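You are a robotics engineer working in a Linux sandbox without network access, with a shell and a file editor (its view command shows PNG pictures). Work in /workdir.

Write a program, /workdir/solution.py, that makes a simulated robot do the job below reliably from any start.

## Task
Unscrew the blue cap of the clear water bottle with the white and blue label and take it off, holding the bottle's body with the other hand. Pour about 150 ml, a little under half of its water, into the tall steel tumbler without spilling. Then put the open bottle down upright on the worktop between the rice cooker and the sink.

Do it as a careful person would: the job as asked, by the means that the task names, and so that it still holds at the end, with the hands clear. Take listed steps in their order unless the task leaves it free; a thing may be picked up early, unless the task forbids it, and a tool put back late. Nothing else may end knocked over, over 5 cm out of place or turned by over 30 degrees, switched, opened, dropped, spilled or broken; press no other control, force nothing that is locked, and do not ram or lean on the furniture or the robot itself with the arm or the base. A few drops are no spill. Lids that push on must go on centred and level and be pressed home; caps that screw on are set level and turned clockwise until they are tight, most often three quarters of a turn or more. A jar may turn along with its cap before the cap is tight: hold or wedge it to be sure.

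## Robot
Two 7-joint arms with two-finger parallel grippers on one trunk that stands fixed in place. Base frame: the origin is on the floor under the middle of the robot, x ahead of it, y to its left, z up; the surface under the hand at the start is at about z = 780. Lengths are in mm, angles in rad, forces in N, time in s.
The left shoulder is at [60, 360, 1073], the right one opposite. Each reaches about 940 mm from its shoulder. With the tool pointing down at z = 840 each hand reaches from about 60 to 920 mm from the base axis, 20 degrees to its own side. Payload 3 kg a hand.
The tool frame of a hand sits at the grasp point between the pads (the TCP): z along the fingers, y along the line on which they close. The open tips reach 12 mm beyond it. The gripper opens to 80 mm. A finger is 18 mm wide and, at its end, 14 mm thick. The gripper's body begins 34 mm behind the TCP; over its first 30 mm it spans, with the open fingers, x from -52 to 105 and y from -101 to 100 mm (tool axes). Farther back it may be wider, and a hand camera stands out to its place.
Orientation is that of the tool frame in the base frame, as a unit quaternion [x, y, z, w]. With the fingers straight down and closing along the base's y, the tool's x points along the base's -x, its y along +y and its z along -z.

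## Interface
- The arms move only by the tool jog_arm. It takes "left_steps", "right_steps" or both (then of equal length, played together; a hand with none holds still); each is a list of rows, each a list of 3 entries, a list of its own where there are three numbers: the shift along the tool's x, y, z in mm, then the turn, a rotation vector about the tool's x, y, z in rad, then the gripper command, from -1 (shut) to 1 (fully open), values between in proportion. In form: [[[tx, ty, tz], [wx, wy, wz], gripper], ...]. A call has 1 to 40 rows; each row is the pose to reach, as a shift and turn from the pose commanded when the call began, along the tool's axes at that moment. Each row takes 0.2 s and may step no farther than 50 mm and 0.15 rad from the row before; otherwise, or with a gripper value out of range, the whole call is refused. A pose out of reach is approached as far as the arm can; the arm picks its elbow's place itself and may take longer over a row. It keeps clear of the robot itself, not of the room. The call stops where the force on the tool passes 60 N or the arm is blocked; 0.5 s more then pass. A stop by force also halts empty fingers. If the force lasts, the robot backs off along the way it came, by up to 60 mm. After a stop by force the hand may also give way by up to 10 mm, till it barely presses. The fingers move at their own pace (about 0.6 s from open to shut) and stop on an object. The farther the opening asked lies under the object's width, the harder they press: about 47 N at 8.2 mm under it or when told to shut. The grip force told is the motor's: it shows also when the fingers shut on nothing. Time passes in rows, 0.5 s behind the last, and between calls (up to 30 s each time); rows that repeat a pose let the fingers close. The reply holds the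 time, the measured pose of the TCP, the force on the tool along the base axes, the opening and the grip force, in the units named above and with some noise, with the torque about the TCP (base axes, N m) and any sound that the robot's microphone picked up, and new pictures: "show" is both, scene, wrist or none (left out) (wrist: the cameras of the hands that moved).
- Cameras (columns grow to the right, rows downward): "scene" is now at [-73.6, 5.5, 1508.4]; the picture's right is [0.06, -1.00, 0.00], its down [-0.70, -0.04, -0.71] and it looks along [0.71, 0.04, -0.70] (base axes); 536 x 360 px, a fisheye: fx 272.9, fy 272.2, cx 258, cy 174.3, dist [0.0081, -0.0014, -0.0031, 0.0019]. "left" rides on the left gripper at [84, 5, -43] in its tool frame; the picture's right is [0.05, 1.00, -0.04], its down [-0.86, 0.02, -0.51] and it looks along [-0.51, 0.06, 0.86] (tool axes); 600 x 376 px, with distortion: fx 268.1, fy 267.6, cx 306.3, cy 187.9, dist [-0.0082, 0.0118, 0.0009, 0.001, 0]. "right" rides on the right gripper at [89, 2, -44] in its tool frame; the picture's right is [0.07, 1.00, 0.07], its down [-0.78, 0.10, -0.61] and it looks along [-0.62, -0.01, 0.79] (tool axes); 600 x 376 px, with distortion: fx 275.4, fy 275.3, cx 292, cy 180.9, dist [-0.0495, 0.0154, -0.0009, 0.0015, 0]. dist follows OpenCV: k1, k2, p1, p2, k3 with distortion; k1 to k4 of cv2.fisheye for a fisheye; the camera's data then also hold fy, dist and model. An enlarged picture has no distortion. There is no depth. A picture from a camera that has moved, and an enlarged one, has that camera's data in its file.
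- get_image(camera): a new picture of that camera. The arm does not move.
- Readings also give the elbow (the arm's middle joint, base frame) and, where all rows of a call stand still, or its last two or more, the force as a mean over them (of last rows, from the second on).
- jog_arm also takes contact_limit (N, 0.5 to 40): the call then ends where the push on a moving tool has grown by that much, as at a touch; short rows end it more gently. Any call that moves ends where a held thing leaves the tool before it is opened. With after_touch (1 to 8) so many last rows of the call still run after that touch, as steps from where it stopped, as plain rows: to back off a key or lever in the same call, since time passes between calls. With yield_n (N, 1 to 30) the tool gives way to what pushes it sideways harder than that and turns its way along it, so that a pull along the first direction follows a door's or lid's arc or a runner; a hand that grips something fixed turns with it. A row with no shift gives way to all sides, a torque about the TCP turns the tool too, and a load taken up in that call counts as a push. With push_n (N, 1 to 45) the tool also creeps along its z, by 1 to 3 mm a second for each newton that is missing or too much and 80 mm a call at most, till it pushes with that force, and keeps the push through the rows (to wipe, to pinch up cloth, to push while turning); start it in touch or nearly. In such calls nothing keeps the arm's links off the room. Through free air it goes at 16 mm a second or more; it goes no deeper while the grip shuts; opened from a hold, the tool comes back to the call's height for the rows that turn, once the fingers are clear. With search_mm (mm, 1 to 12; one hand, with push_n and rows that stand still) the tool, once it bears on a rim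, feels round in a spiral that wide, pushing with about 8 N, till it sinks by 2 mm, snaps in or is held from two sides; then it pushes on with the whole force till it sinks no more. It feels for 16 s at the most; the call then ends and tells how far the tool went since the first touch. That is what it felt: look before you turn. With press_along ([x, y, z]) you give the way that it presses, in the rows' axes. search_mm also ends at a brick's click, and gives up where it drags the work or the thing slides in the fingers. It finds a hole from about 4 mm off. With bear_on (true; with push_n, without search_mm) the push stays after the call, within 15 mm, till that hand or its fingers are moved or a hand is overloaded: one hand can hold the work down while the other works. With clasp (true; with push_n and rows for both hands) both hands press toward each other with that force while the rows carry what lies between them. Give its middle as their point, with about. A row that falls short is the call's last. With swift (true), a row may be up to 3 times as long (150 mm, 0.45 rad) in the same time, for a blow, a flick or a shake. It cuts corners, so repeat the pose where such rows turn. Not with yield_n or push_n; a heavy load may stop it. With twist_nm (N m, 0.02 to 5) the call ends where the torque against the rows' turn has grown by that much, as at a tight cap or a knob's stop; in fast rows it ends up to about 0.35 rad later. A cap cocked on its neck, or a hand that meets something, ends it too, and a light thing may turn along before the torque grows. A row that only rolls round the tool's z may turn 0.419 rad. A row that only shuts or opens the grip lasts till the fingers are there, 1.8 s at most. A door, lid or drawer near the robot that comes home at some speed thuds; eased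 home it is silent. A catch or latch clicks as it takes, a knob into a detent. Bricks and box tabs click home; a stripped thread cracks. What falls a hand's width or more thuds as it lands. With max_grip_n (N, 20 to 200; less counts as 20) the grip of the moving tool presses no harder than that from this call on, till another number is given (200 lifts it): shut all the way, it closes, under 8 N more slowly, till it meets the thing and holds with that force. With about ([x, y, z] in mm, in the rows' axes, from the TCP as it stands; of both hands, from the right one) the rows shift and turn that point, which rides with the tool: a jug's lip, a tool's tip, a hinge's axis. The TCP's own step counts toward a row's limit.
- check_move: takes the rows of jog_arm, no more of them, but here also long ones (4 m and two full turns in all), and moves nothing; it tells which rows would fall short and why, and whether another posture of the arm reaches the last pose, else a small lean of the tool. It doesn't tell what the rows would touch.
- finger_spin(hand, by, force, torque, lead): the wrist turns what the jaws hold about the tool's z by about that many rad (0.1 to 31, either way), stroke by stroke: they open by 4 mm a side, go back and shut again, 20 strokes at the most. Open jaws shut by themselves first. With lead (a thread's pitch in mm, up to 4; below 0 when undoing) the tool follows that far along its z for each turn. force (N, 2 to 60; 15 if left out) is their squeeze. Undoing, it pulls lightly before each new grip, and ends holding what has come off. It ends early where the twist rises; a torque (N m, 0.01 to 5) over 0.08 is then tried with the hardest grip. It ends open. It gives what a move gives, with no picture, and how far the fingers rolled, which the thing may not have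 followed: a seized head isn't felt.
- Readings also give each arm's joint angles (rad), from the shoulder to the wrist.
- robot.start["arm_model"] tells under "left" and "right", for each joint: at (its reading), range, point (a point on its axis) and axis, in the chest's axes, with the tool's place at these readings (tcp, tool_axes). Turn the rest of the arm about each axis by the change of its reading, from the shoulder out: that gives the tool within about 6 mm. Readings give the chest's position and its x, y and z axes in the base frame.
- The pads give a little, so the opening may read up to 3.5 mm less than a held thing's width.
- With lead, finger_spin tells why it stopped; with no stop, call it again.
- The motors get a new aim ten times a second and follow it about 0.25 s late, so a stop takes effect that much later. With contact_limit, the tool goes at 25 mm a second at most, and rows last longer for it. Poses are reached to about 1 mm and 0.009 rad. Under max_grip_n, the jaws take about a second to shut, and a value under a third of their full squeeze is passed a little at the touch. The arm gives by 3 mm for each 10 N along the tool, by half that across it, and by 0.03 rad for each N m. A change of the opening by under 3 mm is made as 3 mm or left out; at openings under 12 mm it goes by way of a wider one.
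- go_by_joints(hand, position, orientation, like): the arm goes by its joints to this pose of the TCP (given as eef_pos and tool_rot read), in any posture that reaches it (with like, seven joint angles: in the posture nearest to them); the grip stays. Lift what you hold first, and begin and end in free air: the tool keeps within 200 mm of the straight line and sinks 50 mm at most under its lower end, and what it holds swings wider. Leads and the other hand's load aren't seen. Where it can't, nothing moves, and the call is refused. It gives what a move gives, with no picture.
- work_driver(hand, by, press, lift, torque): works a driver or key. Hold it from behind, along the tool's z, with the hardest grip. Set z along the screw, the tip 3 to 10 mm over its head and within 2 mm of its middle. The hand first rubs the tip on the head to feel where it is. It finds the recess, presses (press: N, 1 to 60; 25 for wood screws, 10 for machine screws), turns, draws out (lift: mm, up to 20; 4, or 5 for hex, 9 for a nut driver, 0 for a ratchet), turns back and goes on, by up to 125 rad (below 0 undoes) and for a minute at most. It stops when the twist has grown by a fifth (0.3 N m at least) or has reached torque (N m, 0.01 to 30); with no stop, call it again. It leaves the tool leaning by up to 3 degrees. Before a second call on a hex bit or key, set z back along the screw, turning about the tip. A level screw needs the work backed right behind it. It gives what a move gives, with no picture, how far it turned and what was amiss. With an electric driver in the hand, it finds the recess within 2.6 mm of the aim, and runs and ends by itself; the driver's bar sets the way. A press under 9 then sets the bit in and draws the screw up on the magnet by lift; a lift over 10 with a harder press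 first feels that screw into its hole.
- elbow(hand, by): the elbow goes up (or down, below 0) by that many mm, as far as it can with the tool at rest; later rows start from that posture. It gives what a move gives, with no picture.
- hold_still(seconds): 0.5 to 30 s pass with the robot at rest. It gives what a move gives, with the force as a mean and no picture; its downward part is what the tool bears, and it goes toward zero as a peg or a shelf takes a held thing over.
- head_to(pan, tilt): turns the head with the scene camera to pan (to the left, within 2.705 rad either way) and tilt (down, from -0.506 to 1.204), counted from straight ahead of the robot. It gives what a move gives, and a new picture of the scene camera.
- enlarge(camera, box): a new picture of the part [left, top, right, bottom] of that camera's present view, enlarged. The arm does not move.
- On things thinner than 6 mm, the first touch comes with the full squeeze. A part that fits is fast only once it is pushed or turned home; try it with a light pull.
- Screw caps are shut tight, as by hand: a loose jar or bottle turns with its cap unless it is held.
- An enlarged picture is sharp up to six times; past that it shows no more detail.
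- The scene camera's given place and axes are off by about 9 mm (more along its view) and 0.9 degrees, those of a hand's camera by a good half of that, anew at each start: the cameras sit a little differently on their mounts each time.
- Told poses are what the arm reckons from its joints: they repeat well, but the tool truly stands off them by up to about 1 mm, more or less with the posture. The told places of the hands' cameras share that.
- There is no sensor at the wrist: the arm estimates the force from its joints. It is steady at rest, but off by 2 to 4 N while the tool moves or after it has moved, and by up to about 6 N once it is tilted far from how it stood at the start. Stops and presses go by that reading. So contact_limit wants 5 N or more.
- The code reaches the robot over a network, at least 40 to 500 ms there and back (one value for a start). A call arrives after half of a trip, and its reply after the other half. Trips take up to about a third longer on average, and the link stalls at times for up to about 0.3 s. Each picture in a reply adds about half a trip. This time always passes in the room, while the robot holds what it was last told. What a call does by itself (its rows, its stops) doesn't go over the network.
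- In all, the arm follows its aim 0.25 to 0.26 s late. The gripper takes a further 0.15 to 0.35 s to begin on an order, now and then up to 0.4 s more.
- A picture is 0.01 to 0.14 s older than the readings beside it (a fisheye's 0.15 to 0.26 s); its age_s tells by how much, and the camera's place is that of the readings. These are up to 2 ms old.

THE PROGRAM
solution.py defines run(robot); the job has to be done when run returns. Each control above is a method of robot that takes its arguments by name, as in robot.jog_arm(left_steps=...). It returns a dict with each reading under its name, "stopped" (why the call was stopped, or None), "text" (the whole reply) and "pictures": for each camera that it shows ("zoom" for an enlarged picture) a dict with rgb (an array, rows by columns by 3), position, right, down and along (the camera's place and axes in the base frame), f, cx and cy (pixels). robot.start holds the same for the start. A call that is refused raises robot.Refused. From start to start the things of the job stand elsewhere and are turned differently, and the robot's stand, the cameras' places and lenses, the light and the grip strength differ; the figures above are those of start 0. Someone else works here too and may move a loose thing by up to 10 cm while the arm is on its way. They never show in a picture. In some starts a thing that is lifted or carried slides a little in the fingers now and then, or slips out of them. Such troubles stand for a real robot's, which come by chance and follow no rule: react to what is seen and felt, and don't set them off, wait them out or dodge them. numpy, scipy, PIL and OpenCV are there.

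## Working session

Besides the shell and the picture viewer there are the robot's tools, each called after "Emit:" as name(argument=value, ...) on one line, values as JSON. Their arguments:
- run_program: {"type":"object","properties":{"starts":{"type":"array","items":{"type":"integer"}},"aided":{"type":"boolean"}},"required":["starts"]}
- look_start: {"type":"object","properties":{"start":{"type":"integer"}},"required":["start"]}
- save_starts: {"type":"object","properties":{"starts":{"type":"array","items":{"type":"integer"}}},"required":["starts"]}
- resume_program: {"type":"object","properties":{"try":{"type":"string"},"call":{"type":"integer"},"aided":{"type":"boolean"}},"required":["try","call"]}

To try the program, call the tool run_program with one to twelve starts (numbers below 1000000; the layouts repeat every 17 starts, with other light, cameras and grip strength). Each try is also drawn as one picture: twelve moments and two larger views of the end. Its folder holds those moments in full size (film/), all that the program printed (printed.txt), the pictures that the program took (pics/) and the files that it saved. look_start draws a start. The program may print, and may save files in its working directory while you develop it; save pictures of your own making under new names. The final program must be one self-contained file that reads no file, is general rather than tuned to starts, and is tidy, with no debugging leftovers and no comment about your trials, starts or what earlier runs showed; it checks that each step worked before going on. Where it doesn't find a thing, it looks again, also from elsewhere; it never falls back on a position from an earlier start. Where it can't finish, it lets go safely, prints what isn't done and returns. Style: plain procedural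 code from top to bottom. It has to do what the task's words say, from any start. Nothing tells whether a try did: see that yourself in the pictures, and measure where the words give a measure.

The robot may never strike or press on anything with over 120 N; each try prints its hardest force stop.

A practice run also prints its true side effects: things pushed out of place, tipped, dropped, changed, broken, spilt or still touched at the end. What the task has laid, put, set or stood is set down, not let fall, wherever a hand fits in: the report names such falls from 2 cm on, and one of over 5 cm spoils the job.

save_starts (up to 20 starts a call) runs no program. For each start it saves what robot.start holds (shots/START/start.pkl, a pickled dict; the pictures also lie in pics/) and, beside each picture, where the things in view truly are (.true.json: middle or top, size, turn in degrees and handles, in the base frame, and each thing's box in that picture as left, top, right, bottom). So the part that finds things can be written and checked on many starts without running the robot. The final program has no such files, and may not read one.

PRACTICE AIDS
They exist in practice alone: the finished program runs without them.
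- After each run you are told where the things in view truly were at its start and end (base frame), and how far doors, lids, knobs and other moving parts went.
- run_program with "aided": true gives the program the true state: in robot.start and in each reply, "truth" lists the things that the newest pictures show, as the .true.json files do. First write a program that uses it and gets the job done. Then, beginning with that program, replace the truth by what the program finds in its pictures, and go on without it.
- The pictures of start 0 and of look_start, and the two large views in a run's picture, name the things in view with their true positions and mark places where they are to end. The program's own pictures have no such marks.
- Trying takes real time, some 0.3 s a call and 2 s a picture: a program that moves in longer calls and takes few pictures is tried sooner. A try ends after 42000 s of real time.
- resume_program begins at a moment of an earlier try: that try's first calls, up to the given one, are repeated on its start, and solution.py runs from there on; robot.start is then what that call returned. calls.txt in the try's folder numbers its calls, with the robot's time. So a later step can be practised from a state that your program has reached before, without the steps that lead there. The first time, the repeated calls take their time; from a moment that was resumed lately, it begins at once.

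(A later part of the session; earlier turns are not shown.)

```bash
cd /workdir && cat src/f_job.py
```

```text
# ---------------------------------------------------------------- the steps

def begin(robot):
    spread = np.diag(np.r_[5, 5, 10, [0.012] * 3, ([3.5, 3.5, 6] + [0.006] * 3) * 2, [1000, 1000, 0.5] * 2] ** 2)
    spread[np.ix_([20, 23], [20, 23])] += 12 ** 2
    mean = np.r_[np.zeros(18), 600, 0, WORKTOP_GUESS + CAP_TOP, 600, 0, WORKTOP_GUESS + RIM]
    return SimpleNamespace(robot=robot, now=dict(robot.start), beliefs=[(0, mean, spread)],
                           arms={hand: arm_of(robot.start, hand) for hand in OUTWARD},
                           grip=dict.fromkeys(OUTWARD, 1), held=dict.fromkeys(OUTWARD),
                           log=[],  # DEV
                           holder="left", helper="right", between=None, mark="cap", cap_place=np.zeros(3),
                           full=None, level=None, extra_tilt=0.0, standing=False)


def survey(job):
    """Finds the bottle, the tumbler, the worktop's edge, the sink and the rice cooker, and shares out the work."""
    see(job, "cap")
    rim = see(job, "tumbler")
    for hand in OUTWARD:
        look(job, hand, "cap")
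        look(job, hand, "tumbler")
    job.edge = search(job, "worktop's edge", lambda camera: front_edge(picture(job, camera), foot_of_bottle(job)))
    sink = search(job, "sink", lambda camera: sink_middle(picture(job, camera), job.edge))
    cooker = search(job, "rice cooker", lambda camera: cooker_middle(picture(job, camera), job.edge, sink))
    job.between = (sink - np.sign(sink) * SINK_HALF, cooker + np.sign(sink) * COOKER_HALF)
    job.holder, job.helper = sorted(OUTWARD, key=lambda hand: apart(rim, job.arms[hand].points[0]))


def on_worktop(job, depth, part):
    """The point that far behind the front edge, that part of the way from the sink to the rice cooker."""
    sink, cooker = job.between
    return at_height(job.edge[0] + job.edge[1] @ [depth, sink + part * (cooker - sink), 0], top_of(job, "tumbler")[2] - RIM)


def size_up(job):
    """Views the bottle from above and from two sides, which also shows how the camera sits."""
    cap = top_of(job, "cap")
    hand = job.helper if apart(cap, job.arms[job.helper].points[0]) < DOWN_REACH + 60 else job.holder
    shoulder = job.arms[hand].points[0]
    heading = bearing(cap - shoulder)
    above = at_height(shoulder + level_dir(heading) * min(apart(cap, shoulder) - 20, DOWN_REACH - 20), cap[2] + 110)
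    glide(job, hand, [(above, downward(heading - OUTWARD[hand] * 0.5))])
    for angle in (-1.4, 1.9):
        look(job, hand, "cap")
        look(job, hand, "tumbler")
        roll(job, hand, OUTWARD[hand] * angle)
    look(job, hand, "cap")
    look(job, hand, "tumbler")


def approach(foot, heading):
    """The holder's poses on its way to the bottle: high up, for a last look, before the body and round it."""
    axes = sideways(heading)
    return [(foot + height * UP - back * axes[:, 2], axes)
            for back, height in ((150, 350), (85, 200), (75, GRIP_HEIGHT), (GRIP_AHEAD, GRIP_HEIGHT))]


def swing_in(job):
    """Brings the holder's tool level above the worktop, with the elbow inward, which leaves the joints room."""
    hand, arm, foot = job.holder, job.arms[job.holder], foot_of_bottle(job)
    ahead = bearing(foot - arm.points[0])
    options = grid(np.arange(0.3, 1.3, 0.15), [0.2, 0.5, 0.8])
    routes = [approach(foot, ahead + OUTWARD[hand] * outward)[::-1] for outward, _ in options]
    seeds = np.array([[inward - OUTWARD[hand] * ahead, *ELBOW_INWARD] for _, inward in options])
    grasps = follow(arm, seeds, np.array([r[0][0] for r in routes]), np.array([r[0][1] for r in routes]), 25)[0]
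    ease, postures = rehearse(job, hand, routes, grasps)
    best = np.argmax(ease - np.abs(options - [0.75, 0.5]) @ [0.15, 0.1])
    print("   swing_in", options[best], ease[best].round(2), ease.max().round(2), grasps[best].round(2))  # DEV
    job.log.append(("swing", ease[best], options[best]))  # DEV
    if ease[best] <= 0:
        raise Failed("the bottle is out of reach")
    place, axes = routes[best][-1]
    act(job, "go_by_joints", hand=hand, position=place.tolist(),
        orientation=Rotation.from_matrix(axes).as_quat().tolist(), like=postures[best].tolist())


def take_bottle(job):
    """Grips the bottle's body from the side, starting over whenever it is not where it was last seen."""
    hand = job.holder
    watch(job, top_of(job, "cap"))
    if pose(job, hand)[1][2, 0] < 0.7:
        swing_in(job)
    for _ in range(5):
        see(job, job.mark, OUTWARD)
        look(job, job.helper, "tumbler")
        look(job, hand, "tumbler")
        foot, heading = foot_of_bottle(job), bearing(pose(job, hand)[1][:, 2])
        turns = grid(np.arange(-0.6, 0.61, 0.15))
        heading += choose(job, hand, "grip the bottle", turns, lambda by: approach(foot, heading + by),
                          0.15 * np.abs(turns[:, 0]))[0]
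        high, near, before, round_it = approach(foot, heading)
        reach(job, hand, [high, near])
        if look(job, hand, job.mark) is not None and apart(foot_of_bottle(job), foot) < 20:
            foot = foot_of_bottle(job)
            high, near, before, round_it = approach(foot, heading)
            reach(job, hand, [before])
            look(job, job.helper, job.mark)
            if apart(foot_of_bottle(job), foot) < 5:
                reach(job, hand, [round_it], step=15)
                if close_on_bottle(job, foot):
                    return
                reach(job, hand, [before], step=25)
        reach(job, hand, [high])
    raise Failed("the bottle could not be gripped")


def close_on_bottle(job, foot):
    """Shuts the holder if the bottle is between its fingers, and notes the water's level. Tells if it holds."""
    hand = job.holder
    before = water_line(picture(job, hand), foot)
    if before is None or apart(before[0], foot) > 12:
        return False
    width = set_grip(job, hand, -1, max_grip_n=BOTTLE_GRIP_N)
    seen = water_line(picture(job, hand), foot)
    if seen is None or abs(width - 2 * BODY_R) > 7:
        ease_open(job, hand, 80)
        return False
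    point, _, level = seen
    place, axes = pose(job, hand)
    job.held[hand], job.standing = width, False
    job.level = level or point[2] - foot[2]
    job.full = job.full or content(job.level)
    job.foot, job.seat = (foot - place) @ axes * [1, 0, 1], UPRIGHT
    job.squint = (at_height(point, place[2]) - place) @ axes - job.foot * [0, 0, 1]
    print("   held", job.foot.round(1), "squint", job.squint.round(1), "level %.1f ml %.0f" % (job.level, job.full))  # DEV
    return True


def gauge(job):
    """Lets the water settle, then measures its level and how the upright bottle now sits in the fingers."""
    for _ in range(3):
        act(job, "hold_still", seconds=1)
        place, axes = pose(job, job.holder)
        seen = water_line(picture(job, job.holder), place + axes @ (job.foot + job.squint))
        if seen is not None:
            point, height, level = seen
            job.level = level or job.level
            point = (point - place) @ axes - job.squint
            job.seat = turn([0, 0, point[1] / max(point[0], 35)])
            job.foot = point - (height or job.level) * job.seat[:, 0]
            print("   gauge", job.foot.round(1), "seat", np.degrees(rotvec(job.seat)).round(1), "level %.1f poured %.0f" % (job.level, poured(job)))  # DEV
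            return
    raise Failed("the water in the bottle cannot be seen")


def well_held(job):
    return abs(job.foot[0] + GRIP_HEIGHT) < 20 and abs(job.foot[2] - GRIP_AHEAD) < 6


def poured(job):
    return job.full - content(job.level) if job.full else 0


def enough(job):
    return poured(job) > POUR_ML - POUR_SLACK


def carrying(job, foot, heading, lean=UPRIGHT):
    """The holder's pose that brings the bottle's foot there."""
    axes = lean @ sideways(heading) @ job.seat.T
    return foot - axes @ job.foot, axes


def put_down(job, foot, heading):
    """From a little above, stands the bottle there and backs away. Tells if it is then seen standing."""
    hand = job.holder
    with suppress(Failed):
        gauge(job)
    down = carrying(job, foot, heading)
    reach(job, hand, [shifted(down, 14 * UP)], step=12)
    touch_down(job, hand, down)
    ease_open(job, hand, 80)
    _, near, before, _ = approach(foot, heading)
    reach(job, hand, [before], step=15)
    reach(job, hand, [near, shifted(near, 60 * UP - 50 * level_dir(heading))])
    expect_bottle(job, foot + CAP_TOP * UP, 5)
    return apart(see(job, job.mark, [hand]), foot) < 40


def present(job):
    """If need be, brings the bottle within the helper's reach, even leaning it that way. Gives its lean."""
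    hand, shoulder = job.holder, job.arms[job.helper].points[0]
    place, axes = pose(job, hand)
    start = place + axes @ job.foot
    depth = (start - job.edge[0]) @ job.edge[1][:, 0]

    def stance(part, aside, outward):
        foot = start + part * job.edge[1] @ [FRONT_STRIP - depth, -OUTWARD[hand] * aside, 0]
        heading = bearing(foot - job.arms[hand].points[0]) + OUTWARD[hand] * outward
        return foot, heading, tipped(bearing(shoulder - foot), max(apart(shoulder, foot) - DOWN_REACH, 0) / 400)

    def route(*way):
        foot, heading, lean = stance(*way)
        return [(place + 30 * UP, axes), carrying(job, foot + 30 * UP, heading), carrying(job, foot, heading, lean)]

    def cost(part, aside, outward):
        foot, heading, lean = stance(part, aside, outward)
        crossing = OUTWARD[hand] * (heading - bearing(foot - shoulder))
        return 0.05 * part + aside / 2000 + 0.1 * abs(outward - 0.75) + np.linalg.norm(rotvec(lean)) * (5 + 4 * crossing)

    foot, lean = start, UPRIGHT
    if apart(shoulder, start) > DOWN_REACH + 10:
        options = grid([0.25, 0.5, 0.75, 1], [0, 100, 200, 280], np.arange(0.3, 1.1, 0.15))
        way = choose(job, hand, "bring the bottle nearer", options, route, np.array([cost(*way) for way in options]))
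        foot, heading, lean = stance(*way)
        reach(job, hand, route(*way)[:2], step=18, swing=0.06)
        gauge(job)
        if not well_held(job):
            put_down(job, foot, heading)
            raise Failed("the bottle slid in the fingers")
        foot = foot + BOTTLE[0, 1] * np.linalg.norm(rotvec(lean)) * UP
        down = carrying(job, foot, heading, lean)
        reach(job, hand, [shifted(down, 14 * UP)], step=12, swing=0.06)
        touch_down(job, hand, down)
    expect_bottle(job, foot + CAP_TOP * lean @ UP, 3)
    return lean


def unscrew(job, lean):
    """Twists the cap off with the helper and lifts it clear of the neck."""
    hand = job.helper
    top, axis = top_of(job, "cap"), lean @ UP
    heading = bearing(top - job.arms[hand].points[0])
    for _ in range(3):
        reach(job, hand, [(top + 75 * axis, lean @ downward(heading - OUTWARD[hand] * 0.9))])
        first = look(job, hand, "cap", lean)
        roll(job, hand, -OUTWARD[hand] * 1.8)
        if look(job, hand, "cap", lean) is None and first is None:
            continue
        top, axes = top_of(job, "cap"), lean @ downward(heading + OUTWARD[hand] * 0.9)
        job.grip[hand] = 0.3
        reach(job, hand, [(top + 25 * axis, axes), (top + 8 * axis, axes), (top - axis, axes)], step=18)
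        for _ in range(2):
            reply = act(job, "finger_spin", hand=hand, by=-12, force=25, torque=2.0, lead=-3)
            if "come off" in reply["text"]:
                break
        else:
            continue
        job.grip[hand] = -1
        reach(job, hand, [shifted(pose(job, hand), 20 * axis), shifted(pose(job, hand), 75 * axis)], step=15, max_grip_n=25)
        width = job.now[f"{hand}_grip_width"]
        if width > 25 or look(job, hand, "cap", lean) is None:
            job.mark, job.held[hand] = "ring", width if width > 25 else None
            unwind(job, hand)
            return
        set_grip(job, hand, 1)
        unwind(job, hand)
    raise Failed("the cap did not come off")


def unwind(job, hand):
    """Turns the hand's last joint back to its zero."""
    _, tool, _, pivots = forward(job.arms[hand], posture(job, hand)[None])
    roll(job, hand, -posture(job, hand)[6] * np.sign(pivots[0, 6] @ tool[0, :, 2]))


def lay_cap(job):
    """Sets the cap down near the worktop's front edge, on the helper's side of the bottle."""
    hand, shoulder = job.helper, job.arms[job.helper].points[0]
    if not job.held[hand]:
        return

    def route(part, lean, outward):
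        point = on_worktop(job, FRONT_STRIP, part) + (CAP_H - 1 + 16 * lean) * UP
        heading = bearing(point - shoulder)
        axes = tipped(heading, -lean) @ downward(heading + OUTWARD[hand] * outward)
        return [(point - way * axes[:, 2], axes) for way in (180, 45, 14, 0)]

    options = grid(np.arange(-0.25, 0.75, 0.04), [0, 0.1, 0.2, 0.3], [-1.2, -0.6, 0])
    points = np.array([on_worktop(job, FRONT_STRIP, part) for part in options[:, 0]])
    aside = OUTWARD[hand] * (points - pose(job, job.holder)[0]) @ job.edge[1][:, 1]
    costs = 0.002 * aside + np.abs(options) @ [0, 0.7, 0.03]
    *way, down = route(*choose(job, hand, "set the cap down", options, route, costs, aside > 170, least=0.15))
    reach(job, hand, way)
    if job.held[hand]:
        touch_down(job, hand, down)
        job.cap_place = down[0]
    set_grip(job, hand, 0.3)
    reach(job, hand, way[::-1])
    job.grip[hand] = 1


def lifted(job):
    """The holder's pose with the bottle upright where it is, and higher than the tumbler."""
    place, axes = pose(job, job.holder)
    return carrying(job, at_height(place + axes @ job.foot, top_of(job, "tumbler")[2] + 20), bearing(axes[:, 2]))


def tilted(job, heading, toward, tilt):
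    """The holder's pose for that tilt of the bottle: the steeper, the nearer its lip is to the rim."""
    short, back, height = (np.interp(np.degrees(tilt), LIP_PATH[:, 0], LIP_PATH[:, k]) for k in (1, 2, 3))
    lean = tipped(toward, tilt)
    lip = top_of(job, "tumbler") - short * level_dir(toward) - back * level_dir(heading) + height * UP
    return carrying(job, lip - lean @ (MOUTH * UP + NECK_R * level_dir(toward)), heading, lean)


def tip_out(job, poses):
    """Tips out what is missing, less so at first, and learns from the new level how much steeper to go."""
    before = content(job.level)
    caution = 0 if job.extra_tilt else 5 + 6 * abs(job.foot[2] - GRIP_AHEAD)
    tilts = pouring_tilts(before, POUR_ML - poured(job) - caution)
    print("   tilts", np.degrees(tilts).round(1).tolist(), "caution", caution, "extra", job.extra_tilt)  # DEV
    if DRY: job.full += 150; tilts = np.radians([52, 52])  # DEV
    try:
        reach(job, job.holder, poses(np.linspace(np.radians(50), tilts[0] - 0.04, 6)[1:]))
        reach(job, job.holder, poses(tilts + job.extra_tilt))
    finally:
        reach(job, job.holder, poses(np.radians([50, 25, 10, 3, 0])), swing=0.1)
    gauge(job)
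    extras = np.linspace(-0.06, 0.06, 60)
    job.extra_tilt += min(extras, key=lambda extra: abs(before - outflow(before, tilts - extra) - content(job.level)))


def pour(job):
    """Pours till the level in the bottle shows that enough is in the tumbler, or the grip has become poor."""
    hand = job.holder
    watch(job, top_of(job, "tumbler"))
    look(job, job.helper, "tumbler")
    for _ in range(6):
        rim = top_of(job, "tumbler")
        ahead = bearing(rim - job.arms[hand].points[0])

        def poses(outward, inward, tilts):
            heading = ahead + OUTWARD[hand] * outward
            return [tilted(job, heading, heading - OUTWARD[hand] * inward, tilt) for tilt in tilts]

        options = grid(np.arange(0, 1.3, 0.15), [0.25, 0.5, 0.75, 1, 1.25])
        way = choose(job, hand, "pour", options, lambda *way: [lifted(job)] + poses(*way, np.radians(LIP_PATH[:, 0])),
                     np.abs(options - [0.7, 1.25]) @ [0.1, 0.5])
        reach(job, hand, [lifted(job)] + poses(*way, [0]), step=30, swing=0.1)
        gauge(job)
        if enough(job) or not well_held(job):
            return
        if apart(see(job, "tumbler", OUTWARD), rim) > 10:
            continue
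        reach(job, hand, poses(*way, np.radians([25, 50])), swing=0.1)
        way_back = poses(*way, np.radians([25, 0]))
        look(job, job.helper, "tumbler")
        if apart(top_of(job, "tumbler"), rim) > 10:
            reach(job, hand, way_back, swing=0.1)
            continue
        tip_out(job, lambda tilts: poses(*way, tilts))
        if enough(job):
            return


def stand_bottle(job):
    """Stands the bottle on the worktop between the sink and the rice cooker."""
    hand = job.holder
    if not job.held[hand]:
        return
    look(job, job.helper, "tumbler")

    def stance(depth, part, outward):
        foot = on_worktop(job, depth, part)
        return foot, bearing(foot - job.arms[hand].points[0]) + OUTWARD[hand] * outward

    def route(*way):
        foot, heading = stance(*way)
        feet = [foot + height * UP for height in (RIM + 20, 45, 0)]
        return [lifted(job)] + [carrying(job, above, heading) for above in feet] + approach(foot, heading)[2:0:-1]

    options = grid([110, 150, 190, 230], np.arange(0.2, 0.81, 0.1), [0.3, 0.6, 0.9, 1.2])
    places = np.array([stance(*way)[0] for way in options])
    free = (apart(places, top_of(job, "tumbler")) > 130) & (apart(places, job.cap_place) > 90)
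    costs = np.abs(options - [170, 0.5, 0.7]) @ [0.001, 0.8, 0.1]
    way = choose(job, hand, "stand the bottle down", options, route, costs, free)
    reach(job, hand, route(*way)[:3], step=30, swing=0.1)
    job.standing = put_down(job, *stance(*way))


def work(job):
    """Does what is left of the job, in its order."""
    if job.between is None:
        survey(job)
        size_up(job)
    if not job.held[job.holder] and not (job.standing and enough(job)):
        take_bottle(job)
    if job.mark == "cap":
        unscrew(job, present(job))
    with suppress(NoWay):
        lay_cap(job)
    if not enough(job):
        pour(job)
    lay_cap(job)
    stand_bottle(job)


def back_off(job):
    """Opens the empty hands that are at the bottle and draws them back."""
    for hand in OUTWARD:
        place, axes = pose(job, hand)
        if not job.held[hand] and (job.grip[hand] < 1 or apart(place, top_of(job, "cap")) < 50):
            set_grip(job, hand, 1)
            glide(job, hand, [(place - 75 * axes[:, 2], axes)], step=15)


def undone(job):
    steps = {"the cap is not off": job.mark == "ring",
             "the cap is not set down": not job.held[job.helper],
             f"about {poured(job):.0f} ml are poured, not {POUR_ML:.0f}": abs(poured(job) - POUR_ML) < 2 * POUR_SLACK,
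             "the bottle does not stand between the rice cooker and the sink": job.standing}
    return [step for step, done in steps.items() if not done]


def run(robot):
    job = begin(robot)
    for _ in range(5):
        try:
            work(job)
        except (Failed, robot.Refused) as trouble:
            print(f"Letting go: {trouble}.")
            for let_go in (back_off, lay_cap, stand_bottle):
                with suppress(Failed, robot.Refused):
                    let_go(job)
        if job.standing and enough(job) and not job.held[job.helper]:
            break
    print("Not done: " + "; ".join(undone(job)) + "." if undone(job) else f"Done: poured about {poured(job):.0f} ml.")
```

```bash
cd /workdir && cat src/b_vision.py src/c_water.py; cat dev/devtail.py dev/build.py dev/ed.py dev/lg.py
```

```text
# ---------------------------------------------------------------- pictures

def camera_axes(pic):
    return np.stack([pic["right"], pic["down"], pic["along"]], 1)


def with_pose(pic, position, axes):
    return dict(pic, position=position, right=axes[:, 0], down=axes[:, 1], along=axes[:, 2])


def project(pic, points):
    x, y, z = np.moveaxis((points - pic["position"]) @ camera_axes(pic), -1, 0)
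    k = pic.get("dist")
    if pic.get("model") == "fisheye":
        r = np.hypot(x, y) + 1e-9
        angle = np.arctan2(r, z)
        gain = angle * np.polyval([k[3], k[2], k[1], k[0], 1], angle ** 2) / r
        a, b = x * gain, y * gain
    else:
        a, b = x / np.maximum(z, 1e-3), y / np.maximum(z, 1e-3)
        if k is not None:
            a, b = np.clip(a, -3, 3), np.clip(b, -3, 3)
            r2 = np.minimum(a * a + b * b, 2.5)
            gain = np.polyval([k[4], k[1], k[0], 1], r2)
            a, b = (a * gain + 2 * k[2] * a * b + k[3] * (r2 + 2 * a * a),
                    b * gain + 2 * k[3] * a * b + k[2] * (r2 + 2 * b * b))
    return np.stack([pic["cx"] + pic["f"] * a, pic["cy"] + pic.get("fy", pic["f"]) * b], -1)


def sample(image, uv):
    """Values at pixel places, NaN outside the picture."""
    return map_coordinates(image, [uv[..., 1], uv[..., 0]], order=1, cval=np.nan)


def shades(pic):
    """Lightness and a few hues, with the picture's pale parts taken as white."""
    rgb = cv2.GaussianBlur(np.asarray(pic["rgb"], np.float32), (0, 0), 0.6)
    flat = rgb[::3, ::3].reshape(-1, 3)
    paleness = flat.min(1)
    white = np.median(flat[paleness >= np.percentile(paleness, 65)], axis=0)
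    r, g, b = np.moveaxis(rgb / np.maximum(white, 1), -1, 0)
    return {"light": (r + g + b) / 3,
            "blue": (b - r) / (b + r + 0.12),
            "wood": (r - g) / (r + g + 0.12),
            "green": (g - np.maximum(b, 0.9 * r)) / (g + b + 0.12)}


def probe(pic, image, places, offsets):
    """Values round each place, at offsets (to the side, toward the camera, up)."""
    toward = (pic["position"] - places) * [1, 1, 0]
    toward /= np.linalg.norm(toward, axis=1, keepdims=True) + 1e-9
    frames = np.stack([np.cross(UP, toward), toward, np.broadcast_to(UP, toward.shape)], 1)
    return sample(image, project(pic, places[:, None] + np.array(offsets, float) @ frames))


def likeness(pic, thing, tops, whole=False):
    """How well the picture shows the thing with its top at each place; whole: label and all."""
    shade = shades(pic)
    if thing == "cap":
        inner = probe(pic, shade["blue"], tops, [(0, 0, -8), (9, 0, -8), (-9, 0, -8), (0, -8, -3), (0, 8, -13)])
        outer = probe(pic, shade["blue"], tops, [(25, 0, -8), (-25, 0, -8), (0, -23, 9), (18, -18, 5), (-18, -18, 5)])
        score = (inner.min(1) + inner.mean(1)) / 2 - np.maximum(outer.max(1), 0)
        if whole:
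            band = probe(pic, shade["blue"], tops, [(0, 31, -168), (18, 25, -168), (-18, 25, -168)])
            label = probe(pic, shade["blue"], tops, [(0, 31, -112), (18, 25, -112), (-18, 25, -112)])
            score = np.minimum(score, 2.5 * (band.mean(1) - label.mean(1)))
    elif thing == "ring":
        inner = probe(pic, shade["blue"], tops, circle(15, -20.5, 12))
        outer = probe(pic, shade["blue"], tops, np.vstack([circle(27, -20.5, 8), [(0, 0, -20.5)]]))
        score = 1.5 * (inner.mean(1) - np.maximum(outer.max(1), 0))
    else:
        inner = probe(pic, shade["light"], tops, [(0, 0, 0), (36, 0, 0), (-36, 0, 0), (0, 32, 0), (0, -32, 0),
                                                  (25, 23, 0), (-25, 23, 0), (25, -23, 0), (-25, -23, 0)])
        outer = probe(pic, shade["light"], tops, [(60, 0, 0), (-60, 0, 0), (0, -62, 3), (44, -44, 2), (-44, -44, 2)])
        body = probe(pic, shade["light"], tops, [(0, 49, -16), (30, 39, -18), (-30, 39, -18), (0, 48, -60),
                                                 (25, 40, -90), (-25, 40, -90), (0, 37, -150)])
        dark = np.sort(inner, 1)[:, -3:].mean(1)
        around = np.minimum(np.median(outer, 1), body.min(1))
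        score = (around - dark) / (around + dark + 0.2) - 1.5 * np.maximum(np.sort(body, 1)[:, -2] - 0.85, 0)
    return np.nan_to_num(score, nan=-1)


def spot(pic, thing, near, reach, whole=False):
    """The likeliest places of the thing's top within reach of a point at its height, best first."""
    steps = np.arange(-reach, reach + 1, 2 if reach < 300 else 6)
    tops = near + grid(steps, steps, [0])
    tops = tops[np.isfinite(sample(np.zeros(pic["rgb"].shape[:2]), project(pic, tops)))]
    if not len(tops):
        return []
    score = likeness(pic, thing, tops, whole)
    found = []
    while len(found) < 3 and score.max() > (0.18 if thing == "cap" else 0.1):
        found.append(tops[score.argmax()])
        score[apart(tops, found[-1]) < 70] = -1
    return found


def fit_outline(pic, thing, top, lean):
    """The top's place at which the thing's outline lies on the picture's edges, or None."""
    shade = shades(pic)
    image = -0.5 * np.log(shade["light"] + 0.15) if thing == "tumbler" else np.maximum(shade["blue"], 0)
    model = np.vstack([circle(r, z, 72) for r, z in OUTLINES[thing]]) @ lean.T
    for window in (9, 4, 1.5):
        px = pic["f"] / ((top - pic["position"]) @ pic["along"])
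        uv = project(pic, top + model)
        hull = cv2.convexHull(uv.astype(np.float32), returnPoints=False)[:, 0]
        uv = uv[hull]
        normal = (np.roll(uv, -1, 0) - np.roll(uv, 1, 0))[:, ::-1] * [1, -1]
        normal /= np.linalg.norm(normal, axis=1, keepdims=True) + 1e-9
        normal *= np.sign(((uv - uv.mean(0)) * normal).sum(1, keepdims=True))
        steps = np.arange(-window * px - 2, window * px + 2, 0.25)
        across = sample(image, uv[:, None] + steps[:, None] * normal[:, None])
        fall = np.nan_to_num(-gaussian_filter1d(across, 5, axis=1, order=1, mode="nearest"))
        edge = uv + steps[fall.argmax(1), None] * normal
        clear = fall.max(1) > 0.004

        def miss(place):
            return ((project(pic, place + model[hull]) - edge) * normal).sum(1)[clear] / px

        if clear.mean() < 0.7:
            return None
        top = least_squares(miss, top, loss="cauchy", f_scale=window / 8).x
    return top if (np.abs(miss(top)) < 0.5 + 0.6 / px).sum() > 0.72 * len(hull) else None


def front_edge(pic, foot):
    """The worktop's frame, from the top of the wooden doors under its slab.

    Its origin is on the front edge next to the bottle's foot, x toward the wall, y to the left.
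    """
    wood = np.clip(shades(pic)["wood"] / 0.2, 0, 1)
    along = np.arange(-400, 401, 20)
    best = (0, 0, 0)
    for headings in (np.arange(-90, 91, 2.0), np.arange(-2, 2.1, 0.25)):
        for heading in np.radians(headings) + best[1]:
            depths = np.arange(-420, 11, 3)
            points = foot + grid(depths, along, [-45]) @ turn(UP * heading).T
            rows = np.nan_to_num(sample(wood, project(pic, points))).reshape(len(depths), -1).mean(1)
            step = -gaussian_filter1d(rows, 3, order=1, mode="nearest") * 7.5
            best = max(best, (step.max(), heading, depths[step.argmax()]))
    if best[0] < 0.25:
        return None
    return foot + level_dir(best[1]) * best[2], turn(UP * best[1])


def sink_middle(pic, edge):
    """Where along the front edge the dark basin lies, with pale worktop on both sides, or None."""
    origin, axes = edge
    along, depths = np.arange(-1200, 1201, 10), np.arange(190, 441, 25)
    light = sample(shades(pic)["light"], project(pic, origin + grid(depths, along, [0]) @ axes.T))
    light = light.reshape(len(depths), -1)
    basin = np.convolve((light < 0.66).mean(0), np.ones(37) / 37, "same")
    pale = np.convolve((light > 0.66).mean(0), np.ones(5) / 5, "same")
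    score = basin + np.minimum(np.roll(pale, 25), np.roll(pale, -25)) / 2
    best = np.argmax(score - np.abs(along) / 1500)
    return along[best] if score[best] > 1.05 else None


def cooker_middle(pic, edge, sink):
    """Where along the front edge the rice cooker's green label lies, or None."""
    origin, axes = edge
    places = grid(np.arange(0, 351, 10), -np.sign(sink) * np.arange(250, 1301, 10), [95])
    shade = shades(pic)
    points = origin + places @ axes.T
    label = probe(pic, shade["green"], points, grid([-14, 0, 14], [0], [-9, 9]))
    around = probe(pic, shade["green"], points, [(75, 0, 0), (-75, 0, 0), (0, 0, 70), (0, 0, -70)])
    score = np.nan_to_num(label.mean(1) - np.nan_to_num(around).max(1), nan=-1)
    return places[score.argmax(), 1] if score.max() > 0.1 else None




# ---------------------------------------------------------------- the water

def round_circles(pic, image, centres, radius, out, span):
    """Values just outside level circles as seen from above, up to span degrees from their far side."""
    angles = np.radians(np.arange(-span, span + 1, 4))
    offsets = np.stack([(radius + out) * np.sin(angles), -(radius + out) * np.cos(angles), out * np.cos(angles)], 1)
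    return probe(pic, image, np.atleast_2d(centres), offsets)


def best_centre(score, centres):
    best = minimize(lambda c: -score(c)[0], centres[0], method="Nelder-Mead",
                    options={"initial_simplex": centres[score(centres).argmax()] + np.eye(4, 3), "xatol": 0.05})
    return best.x, -best.fun


def water_line(pic, foot):
    """From the holder's camera: a point on the bottle's axis, its height in the bottle and the water's.

    The point is the middle of the label's orange line or, where water covers that, of the water's
    surface; then the heights are None. Gives None if no bottle stands near that foot.
    """
    shade = shades(pic)

    def step(hue, centres, radius, one, other, span):
        return np.nan_to_num(round_circles(pic, shade[hue], centres, radius, one, span)
                             - round_circles(pic, shade[hue], centres, radius, other, span))

    def orange(centres):
        return np.minimum(*[step("blue", centres, BODY_R, out, 0, 104) for out in (-1.5, 1.5)]).mean(1)

    def surface(centres):
        return np.clip(step("wood", centres, WATER_R, 0.7, -0.7, 176), -0.03, 0.06).mean(1)

    shifts = np.arange(-14, 15, 1.75)
    line, line_score = best_centre(orange, foot + grid(shifts, shifts, ORANGE_LINE + np.arange(-25, 9, 1.25)))
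    water, water_score = best_centre(surface, foot + grid(shifts, shifts, np.arange(100, 146, 1.5)))
    print("   water_line", (line - foot).round(1), round(line_score, 3), (water - foot).round(1), round(water_score, 3))  # DEV
    if line_score < 0.06:
        return (water, None, None) if water_score > 0.018 else None
    depths = np.arange(3, 85, 0.25)
    shine = np.median(step("light", line - depths[:, None] * UP, WATER_R, -0.5, 0.5, 88), axis=1)
    print("   depth", depths[shine.argmax()], shine.max().round(3), np.sort(shine[np.abs(depths - depths[shine.argmax()]) > 4])[-1].round(3))  # DEV
    return line, ORANGE_LINE, ORANGE_LINE - depths[shine.argmax()]


def volume(tilt, head):
    """What the tilted bottle holds with the water's surface that high above its lip."""
    heights = np.arange(1.5, MOUTH)
    radii = np.interp(heights, *BOTTLE.T) - WALL
    chord = (np.asarray(head)[..., None] + (MOUTH - heights) * np.cos(tilt)) / np.sin(tilt) - radii[-1]
    c = np.clip(chord / radii, -1, 1)
    return (radii ** 2 * (np.pi - np.arccos(c) + c * np.sqrt(1 - c * c))).sum(-1) / 1000


def content(level):
    """What the upright bottle holds at that level."""
    return volume(0.02, level - MOUTH)


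def outflow(ml, tilts):
    """What runs out while the bottle passes through these tilts, one a row."""
    heads = np.arange(-8, 30, 2.0)
    left = ml
    for tilt in tilts:
        head = np.interp(left, volume(tilt, heads), heads)
        left -= ROW_S * FLOW_GAIN * max(head + FLOW_HEAD, 0) ** FLOW_POWER
    return ml - left


def pouring_tilts(ml, wanted):
    """Tilts, one a row, that let that much run out in a steady stream and then cut it off."""
    first = brentq(lambda tilt: volume(tilt, 0) - ml, 0.5, 1.7)
    rows = int(np.clip(12 + wanted / 9, 16, 29))

    def tilts(last):
        return np.r_[first + np.radians([-6, -4, -2, -0.5]), np.linspace(first + 0.015, last, rows - 4), [last] * 4,
                     np.linspace(last, first - np.radians(10), 8)[1:]]

    return tilts(brentq(lambda last: outflow(ml, tilts(last)) - wanted, first, 1.75, xtol=1e-3))


np.set_printoptions(precision=2, suppress=True, linewidth=220)
TRUTH = {}
def report(job, camera, thing, guess, top):
    name = "steel tumbler" if thing == "tumbler" else "water bottle"
    t = TRUTH.get(name)
    ref = np.zeros(3) if t is None else np.array(t["centre"]) + UP * (95 if thing == "tumbler" else 108)
    if thing == "cap" and "water bottle cap" in TRUTH: ref = np.array(TRUTH["water bottle cap"]["centre"]) + 8 * UP
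    sd = np.sqrt(np.diag(job.beliefs[0][2]))[SLOT[thing]]
    if camera.startswith(" "): print("         -> err", (top - ref).round(1), "sd", sd.round(1))
    else: print("   look", camera, thing, "guess", (guess - ref).round(0), "fit", None if top is None else (top - ref).round(1))

class Spy:
    def __init__(self, robot):
        self.robot, self.start, self.Refused, self.n = robot, robot.start, robot.Refused, 0
        self.note(robot.start)
    def note(self, r):
        for t in r.get("truth", []):
            old = TRUTH.get(t["name"])
            TRUTH[t["name"]] = t
            if "centre" in t and (old is None or np.abs(np.array(old["centre"]) - t["centre"]).max() > 0.5 or old.get("tilt") != t.get("tilt")):
                print("      TRUTH", t["name"], t["centre"], "tilt", t.get("tilt"), "yaw", t.get("yaw"))
    def __getattr__(self, name):
        def f(**a):
            import time
            self.n += 1; t0 = time.time()
            r = getattr(self.robot, name)(**a)
            if name not in ("get_image", "enlarge"):
                h = a.get("hand") or ("right" if "right_steps" in a else "left")
                extra = [l for l in r["text"].split("\n") if not l.startswith(("left_", "right_", "chest", "head pan", "time", "truth", "left joints", "right joints", "taken"))]
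                print("#%d %s %s rows %d t=%s real %.0f" % (self.n, name, h, len(a.get(h + "_steps", [])), r.get("time"), time.time() - t0), r.get(h + "_eef_pos"), "q", np.array(r.get(h + "_joint angles")), "F", r.get(h + "_contact_force"), "w", r.get(h + "_grip_width"), r.get(h + "_gripper_force"), extra or "")
            self.note(r)
            return r
        return f
_run = run
MEAS = []
_weigh_in = weigh_in
def weigh_in(job, camera, pic, thing, top):
    import copy
    MEAS.append(dict(camera=camera, thing=thing, top=top, position=pic["position"], axes=camera_axes(pic), slot=job.beliefs[0][1][SLOT[camera]].copy(), truth=copy.deepcopy(TRUTH)))
    _weigh_in(job, camera, pic, thing, top)
def run(robot):
    import pickle
    import contextlib
    with open("log.txt", "w", buffering=1) as log:
        try:
            with contextlib.redirect_stdout(log): _run(Spy(robot))
        finally: pickle.dump(MEAS, open("meas.pkl", "wb"))
    print("".join(l for l in open("log.txt") if l.startswith(("Done", "Not done", "Letting"))))
import sys,re
mode=sys.argv[1]
s=''.join(open(f'/workdir/src/{n}.py').read() for n in 'a_head b_vision c_water d_arms e_look f_job'.split())
if mode=='final': s=''.join(l for l in s.splitlines(True) if not l.rstrip().endswith('# DEV'))
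else: s+=open('/workdir/dev/devtail.py').read()+f'\nDRY = {mode=="dry"}\n'
open('/workdir/solution.py','w').write(s)
print(len(s.splitlines()),'lines')
def sub(p,*pairs):
    s=open(p).read()
    for a,b in pairs:
        assert s.count(a)==1,(p,a,s.count(a))
        s=s.replace(a,b)
    open(p,'w').write(s)
def between(p,a,b,new):
    s=open(p).read(); i=s.index(a); j=s.index(b,i) if b else len(s)
    open(p,'w').write(s[:i]+new+s[j:])
import sys,re,os
d=sys.argv[1]; a=int(sys.argv[2]) if len(sys.argv)>2 else 0; b=int(sys.argv[3]) if len(sys.argv)>3 else 999
f=f'/workdir/runs/{d}/log.txt'
if not os.path.exists(f): f=f'/workdir/runs/{d}/printed.txt'
n=0
for l in open(f):
    m=re.match(r'#(\d+)',l)
    if m: n=int(m.group(1))
    if a<=n<=b and not re.search('soup pot|cupboard|cook lever|dish cloth|cooker lid',l):
        l=re.sub(r' q \[[^\]]*\]','',l) if '-q' not in sys.argv else l
        l=re.sub(r'real \d+ ','',l); l=re.sub(r'the force on the tool changed.*','touch',l); l=l.replace('TRUTH water ','T ').replace('.0,',',').replace('.0]',']')
        print(' '.join(l.split())[:230])
```

```bash
cd /workdir && ls runs runs/014* runs/013* keep; cat solution.py | tail -40; cat dev/mock.py
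```

```text
keep:
006_start0
007_start0
010_start105
gauge
sol_dry_010.py
sol_wet_013.py
src_010

runs:
003_start0
004_start0
005_start0
006_start0
007_start0
010_start103
010_start105
011_start105
012_start102
012_start103
012_start104
012_start106
012_start107
012_start108
012_start109
012_start110
013_start103
013_start104
013_start111
014_start111

runs/013_start103:
calls.txt
film
film.png
log.txt
meas.pkl
pics
printed.txt
solution.py

runs/013_start104:
calls.txt
film
film.png
log.txt
meas.pkl
pics
printed.txt
solution.py

runs/013_start111:
calls.txt
film
film.png
log.txt
meas.pkl
pics
printed.txt
solution.py

runs/014_start111:
calls.txt
film
film.png
pics
printed.txt
solution.py
    m=MOUNT[c]; p,R=pose(c); out=dict(m)
    out['position']=p+R@m['position']
    for k in ('right','down','along'): out[k]=R@m[k]
    return out
def init(robot,start=None):
    s=start or robot.start
    NOW.update(s)
    MOUNT['scene']=s['pictures']['scene']
    for c in ('left','right'):
        m=dict(s['pictures'][c]); p,R=pose(c)
        m['position']=R.T@(m['position']-p)
        for k in ('right','down','along'): m[k]=R.T@m[k]
        MOUNT[c]=m
    NOW.update(robot.start)
def zoom(robot,c,X,rad):
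    cam=cam_now(robot,c); u,v=project(cam,X); h=cam['f']*rad/np.linalg.norm(X-cam['position'])
    H,W=cam['rgb'].shape[:2]
    box=[int(np.clip(u-h,0,W-8)),int(np.clip(v-h,0,H-8)),int(np.clip(u+h,8,W)),int(np.clip(v+h,8,H))]
    return call(robot,'enlarge',camera=c,box=box)['pictures']['zoom']
def weigh(robot,h,tag,sec=2):
    r=call(robot,'hold_still',seconds=sec); print('WEIGH',tag,r[h+'_mean force'],r[h+'_moment'],'t',r['time']); return np.array(r[h+'_mean force'])
def truth(n): 
    for t in NOW['truth']:
        if t['name']==n: return t
def gocam(robot,h,X,cam_pos,like=None,roll=0):
    pass
def run(robot):
    NOW.update(robot.start); h='right'
    def st(tag,show='wrist',n=2):
        r=call(robot,'jog_arm',right_steps=[[[0,0,0],[0,0,0],G[0]]]*n,show=show)
        t=truth('water bottle cap'); print(tag,r['time'],r[h+'_eef_pos'],r[h+'_contact_force'],r[h+'_grip_width'],r[h+'_gripper_force'],t and (t['centre'],t['tilt'],t['yaw']))
    G=[-1]; st('shut')
    call(robot,'enlarge',camera=h,box=[150,190,450,376])
    G[0]=0.3; st('open'); st('wait',n=15)
    call(robot,'enlarge',camera=h,box=[150,190,450,376])
    p,R=pose(h)
    glide(robot,h,[(p+12*UP,R)],G[0]); st('up')
    call(robot,'enlarge',camera=h,box=[150,190,450,376])
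    G[0]=1; st('wide')
    call(robot,'enlarge',camera=h,box=[150,190,450,376])
import sys,os,time,io,contextlib,collections; sys.path.insert(0,'/workdir/dev')
from common import load,wframe
exec(''.join(open(f'/workdir/src/{n}.py').read() for n in 'a_head b_vision c_water d_arms e_look f_job'.split()))
np.set_printoptions(precision=2,suppress=True,linewidth=220)
DRY=False
class Mock:
    class Refused(Exception): pass
    def __init__(s,i,dB=(0,0),dU=(0,0),late=False):
        s.start,t=load(i); s.o,s.R=wframe(t)
        s.B=np.array(t['water bottle']['centre'])+UP*108; s.U=np.array(t['steel tumbler']['centre'])+UP*95
        s.dB,s.dU=s.R@[*dB,0],s.R@[*dU,0]
        s.arms={h:arm_of(s.start,h) for h in OUTWARD}; s.q={h:np.array([s.start[h+'_joint angles']]) for h in OUTWARD}
        s.w={h:80. for h in OUTWARD}; s.t=0; s.minroom=9; s.pot=999; s.cook=999; s.tap=999
    def reply(s,stopped=None,text=''):
        r={'stopped':stopped,'text':text,'time':s.t}
        for h in OUTWARD:
            p,R,_,_=forward(s.arms[h],s.q[h]); r[h+'_eef_pos']=p[0]; r[h+'_tool_rot']=Rotation.from_matrix(R[0]).as_quat(); r[h+'_joint angles']=s.q[h][0]; r[h+'_grip_width']=s.w[h]
        return r
    def jog_arm(s,contact_limit=None,max_grip_n=None,**k):
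        (key,rows),=k.items(); h=key.split('_')[0]; p,R,_,_=forward(s.arms[h],s.q[h]); p,R=p[0],R[0]
        assert len(rows)<=40; last=(np.zeros(3),np.eye(3)); s.t+=.8
        for d,w,g in rows:
            assert np.linalg.norm(d-last[0])<=50; dw=rotvec(last[1].T@turn(w)); assert np.linalg.norm(dw)<=(.15 if np.linalg.norm(dw[:2])>1e-6 else .419); last=(np.array(d),turn(w))
            if contact_limit and (R@d)[2]<-14.5: return s.reply('touch')
            s.q[h],room=follow(s.arms[h],s.q[h],(p+R@d)[None],(R@turn(w))[None],6); s.t+=.2; s.minroom=min(s.minroom,room[0])
            s.arm2()
            c,r=balls(s.arms[h],s.q[h]); c=(c[0]-s.o)@s.R
            cyl=lambda x,y,rad,top:(np.hypot(np.maximum(apart(c,np.array([x,y,0]))-rad,0),np.maximum(c[:,2]-top,0))-r).min()
            s.pot=min(s.pot,cyl(290,150,125,115)); s.cook=min(s.cook,cyl(30,560,160,300)); s.tap=min(s.tap,cyl(250,-640,100,340))
        s.w[h]=max(40*(g+1),60.6 if abs(R[2,2])<.5 or s.w[h]==60.6 else 32)
        return s.reply()
    def arm2(s):
        a,r=balls(s.arms['left'],s.q['left']); b,_=balls(s.arms['right'],s.q['right'])
        d=(np.linalg.norm(a[0][:,None]-b[0],axis=-1)-r-r[:,None]).min()
        s.aa=min(getattr(s,'aa',(999,0)),(round(d),round(s.t)))
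    def go_by_joints(s,hand,position,orientation,like):
        s.B=s.B+s.dB; s.U=s.U+s.dU; s.dB=s.dU=0
        s.q[hand],_=follow(s.arms[hand],np.array([like]),np.array([position]),Rotation.from_quat(orientation).as_matrix()[None],10); s.t+=3.2; return s.reply()
    def hold_still(s,seconds): s.t+=seconds; return s.reply()
    def finger_spin(s,hand,**k):
        for x in np.arange(-3.5,2,.4): s.q[hand][0,6]=x; s.arm2()
        s.q[hand][0,6]=-3.4 if hand=='right' else 1.8; s.w[hand]=32; s.t+=24; return s.reply('come off','come off')
def look(job,camera,thing,lean=None):
    m=job.robot; mean=job.beliefs[0][1]
    if thing=='tumbler': mean[SLOT[thing]]=m.U
    elif job.full is None: mean[SLOT[thing]]=m.B
    m.t+=.6
    return top_of(job,thing)
def picture(job,camera): return job
def front_edge(job,foot):
    m=job.robot; w=m.R.T@(foot-m.o); m.y0=w[1]; return m.o+m.R@[-190,w[1],0],m.R
def sink_middle(job,e): return -652-job.robot.y0
def cooker_middle(job,e,k): return 480-job.robot.y0
def water_line(job,foot):
    return (foot+UP*130,None,None) if not getattr(job,'did',0) else (foot+UP*119,119,75)
_pt=pouring_tilts
def pouring_tilts(a,b): JOB.did=1; return _pt(a,b)
_begin=begin
def begin(r):
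    global JOB; JOB=_begin(r); return JOB
def one(i,dB=(0,0),dU=(0,0),verbose=False):
    m=Mock(i,dB,dU); t0=time.time(); err=''
    out=io.StringIO()
    with contextlib.redirect_stdout(sys.stdout if verbose else out):
        try: run(m)
        except Failed as e: err='FAILED '+str(e)
    if 'Letting' in out.getvalue() or 'Not done' in out.getvalue(): err='FAILED '+' '.join(l for l in out.getvalue().splitlines() if l[:3] in ('Let','Not','Don'))
    return f"{i} B{np.round(m.R.T@(m.B-m.o))[:2]} U{np.round(m.R.T@(m.U-m.o))[:2]} {JOB.holder} t={m.t:.0f} cpu {time.time()-t0:.1f} aa {m.aa} room {m.minroom:.2f} pot {m.pot:.0f} cook {m.cook:.0f} tap {m.tap:.0f} "+' '.join(f"{p.split()[0]}:{e:.2f}{np.round(o,2).tolist() if p[:2] in ('sw','se','po','st','br') else ''}" for p,e,o in JOB.log)+' '+err
if __name__=='__main__':
    if len(sys.argv)==1:
        for i in range(17): print(one(i),flush=True)
    else:
        rng=np.random.default_rng(int(sys.argv[1]))
        for k in range(int(sys.argv[2])):
            i=k%17; m=Mock(i)
            while True:
                d=level_dir(rng.uniform(0,7))[:2]*rng.uniform(60,100); which=rng.integers(2); dB,dU=(d,0*d) if which else (0*d,d)
                b=m.R.T@(m.B-m.o)+[*dB,0]; u=m.R.T@(m.U-m.o)+[*dU,0]
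                if b[0]>-155 and (b[1]>-360 or b[0]<-110) and apart(b,u)>110 and apart(u,np.array([290,150,0]))>180: break
            print(one(i,dB,dU),flush=True)
```

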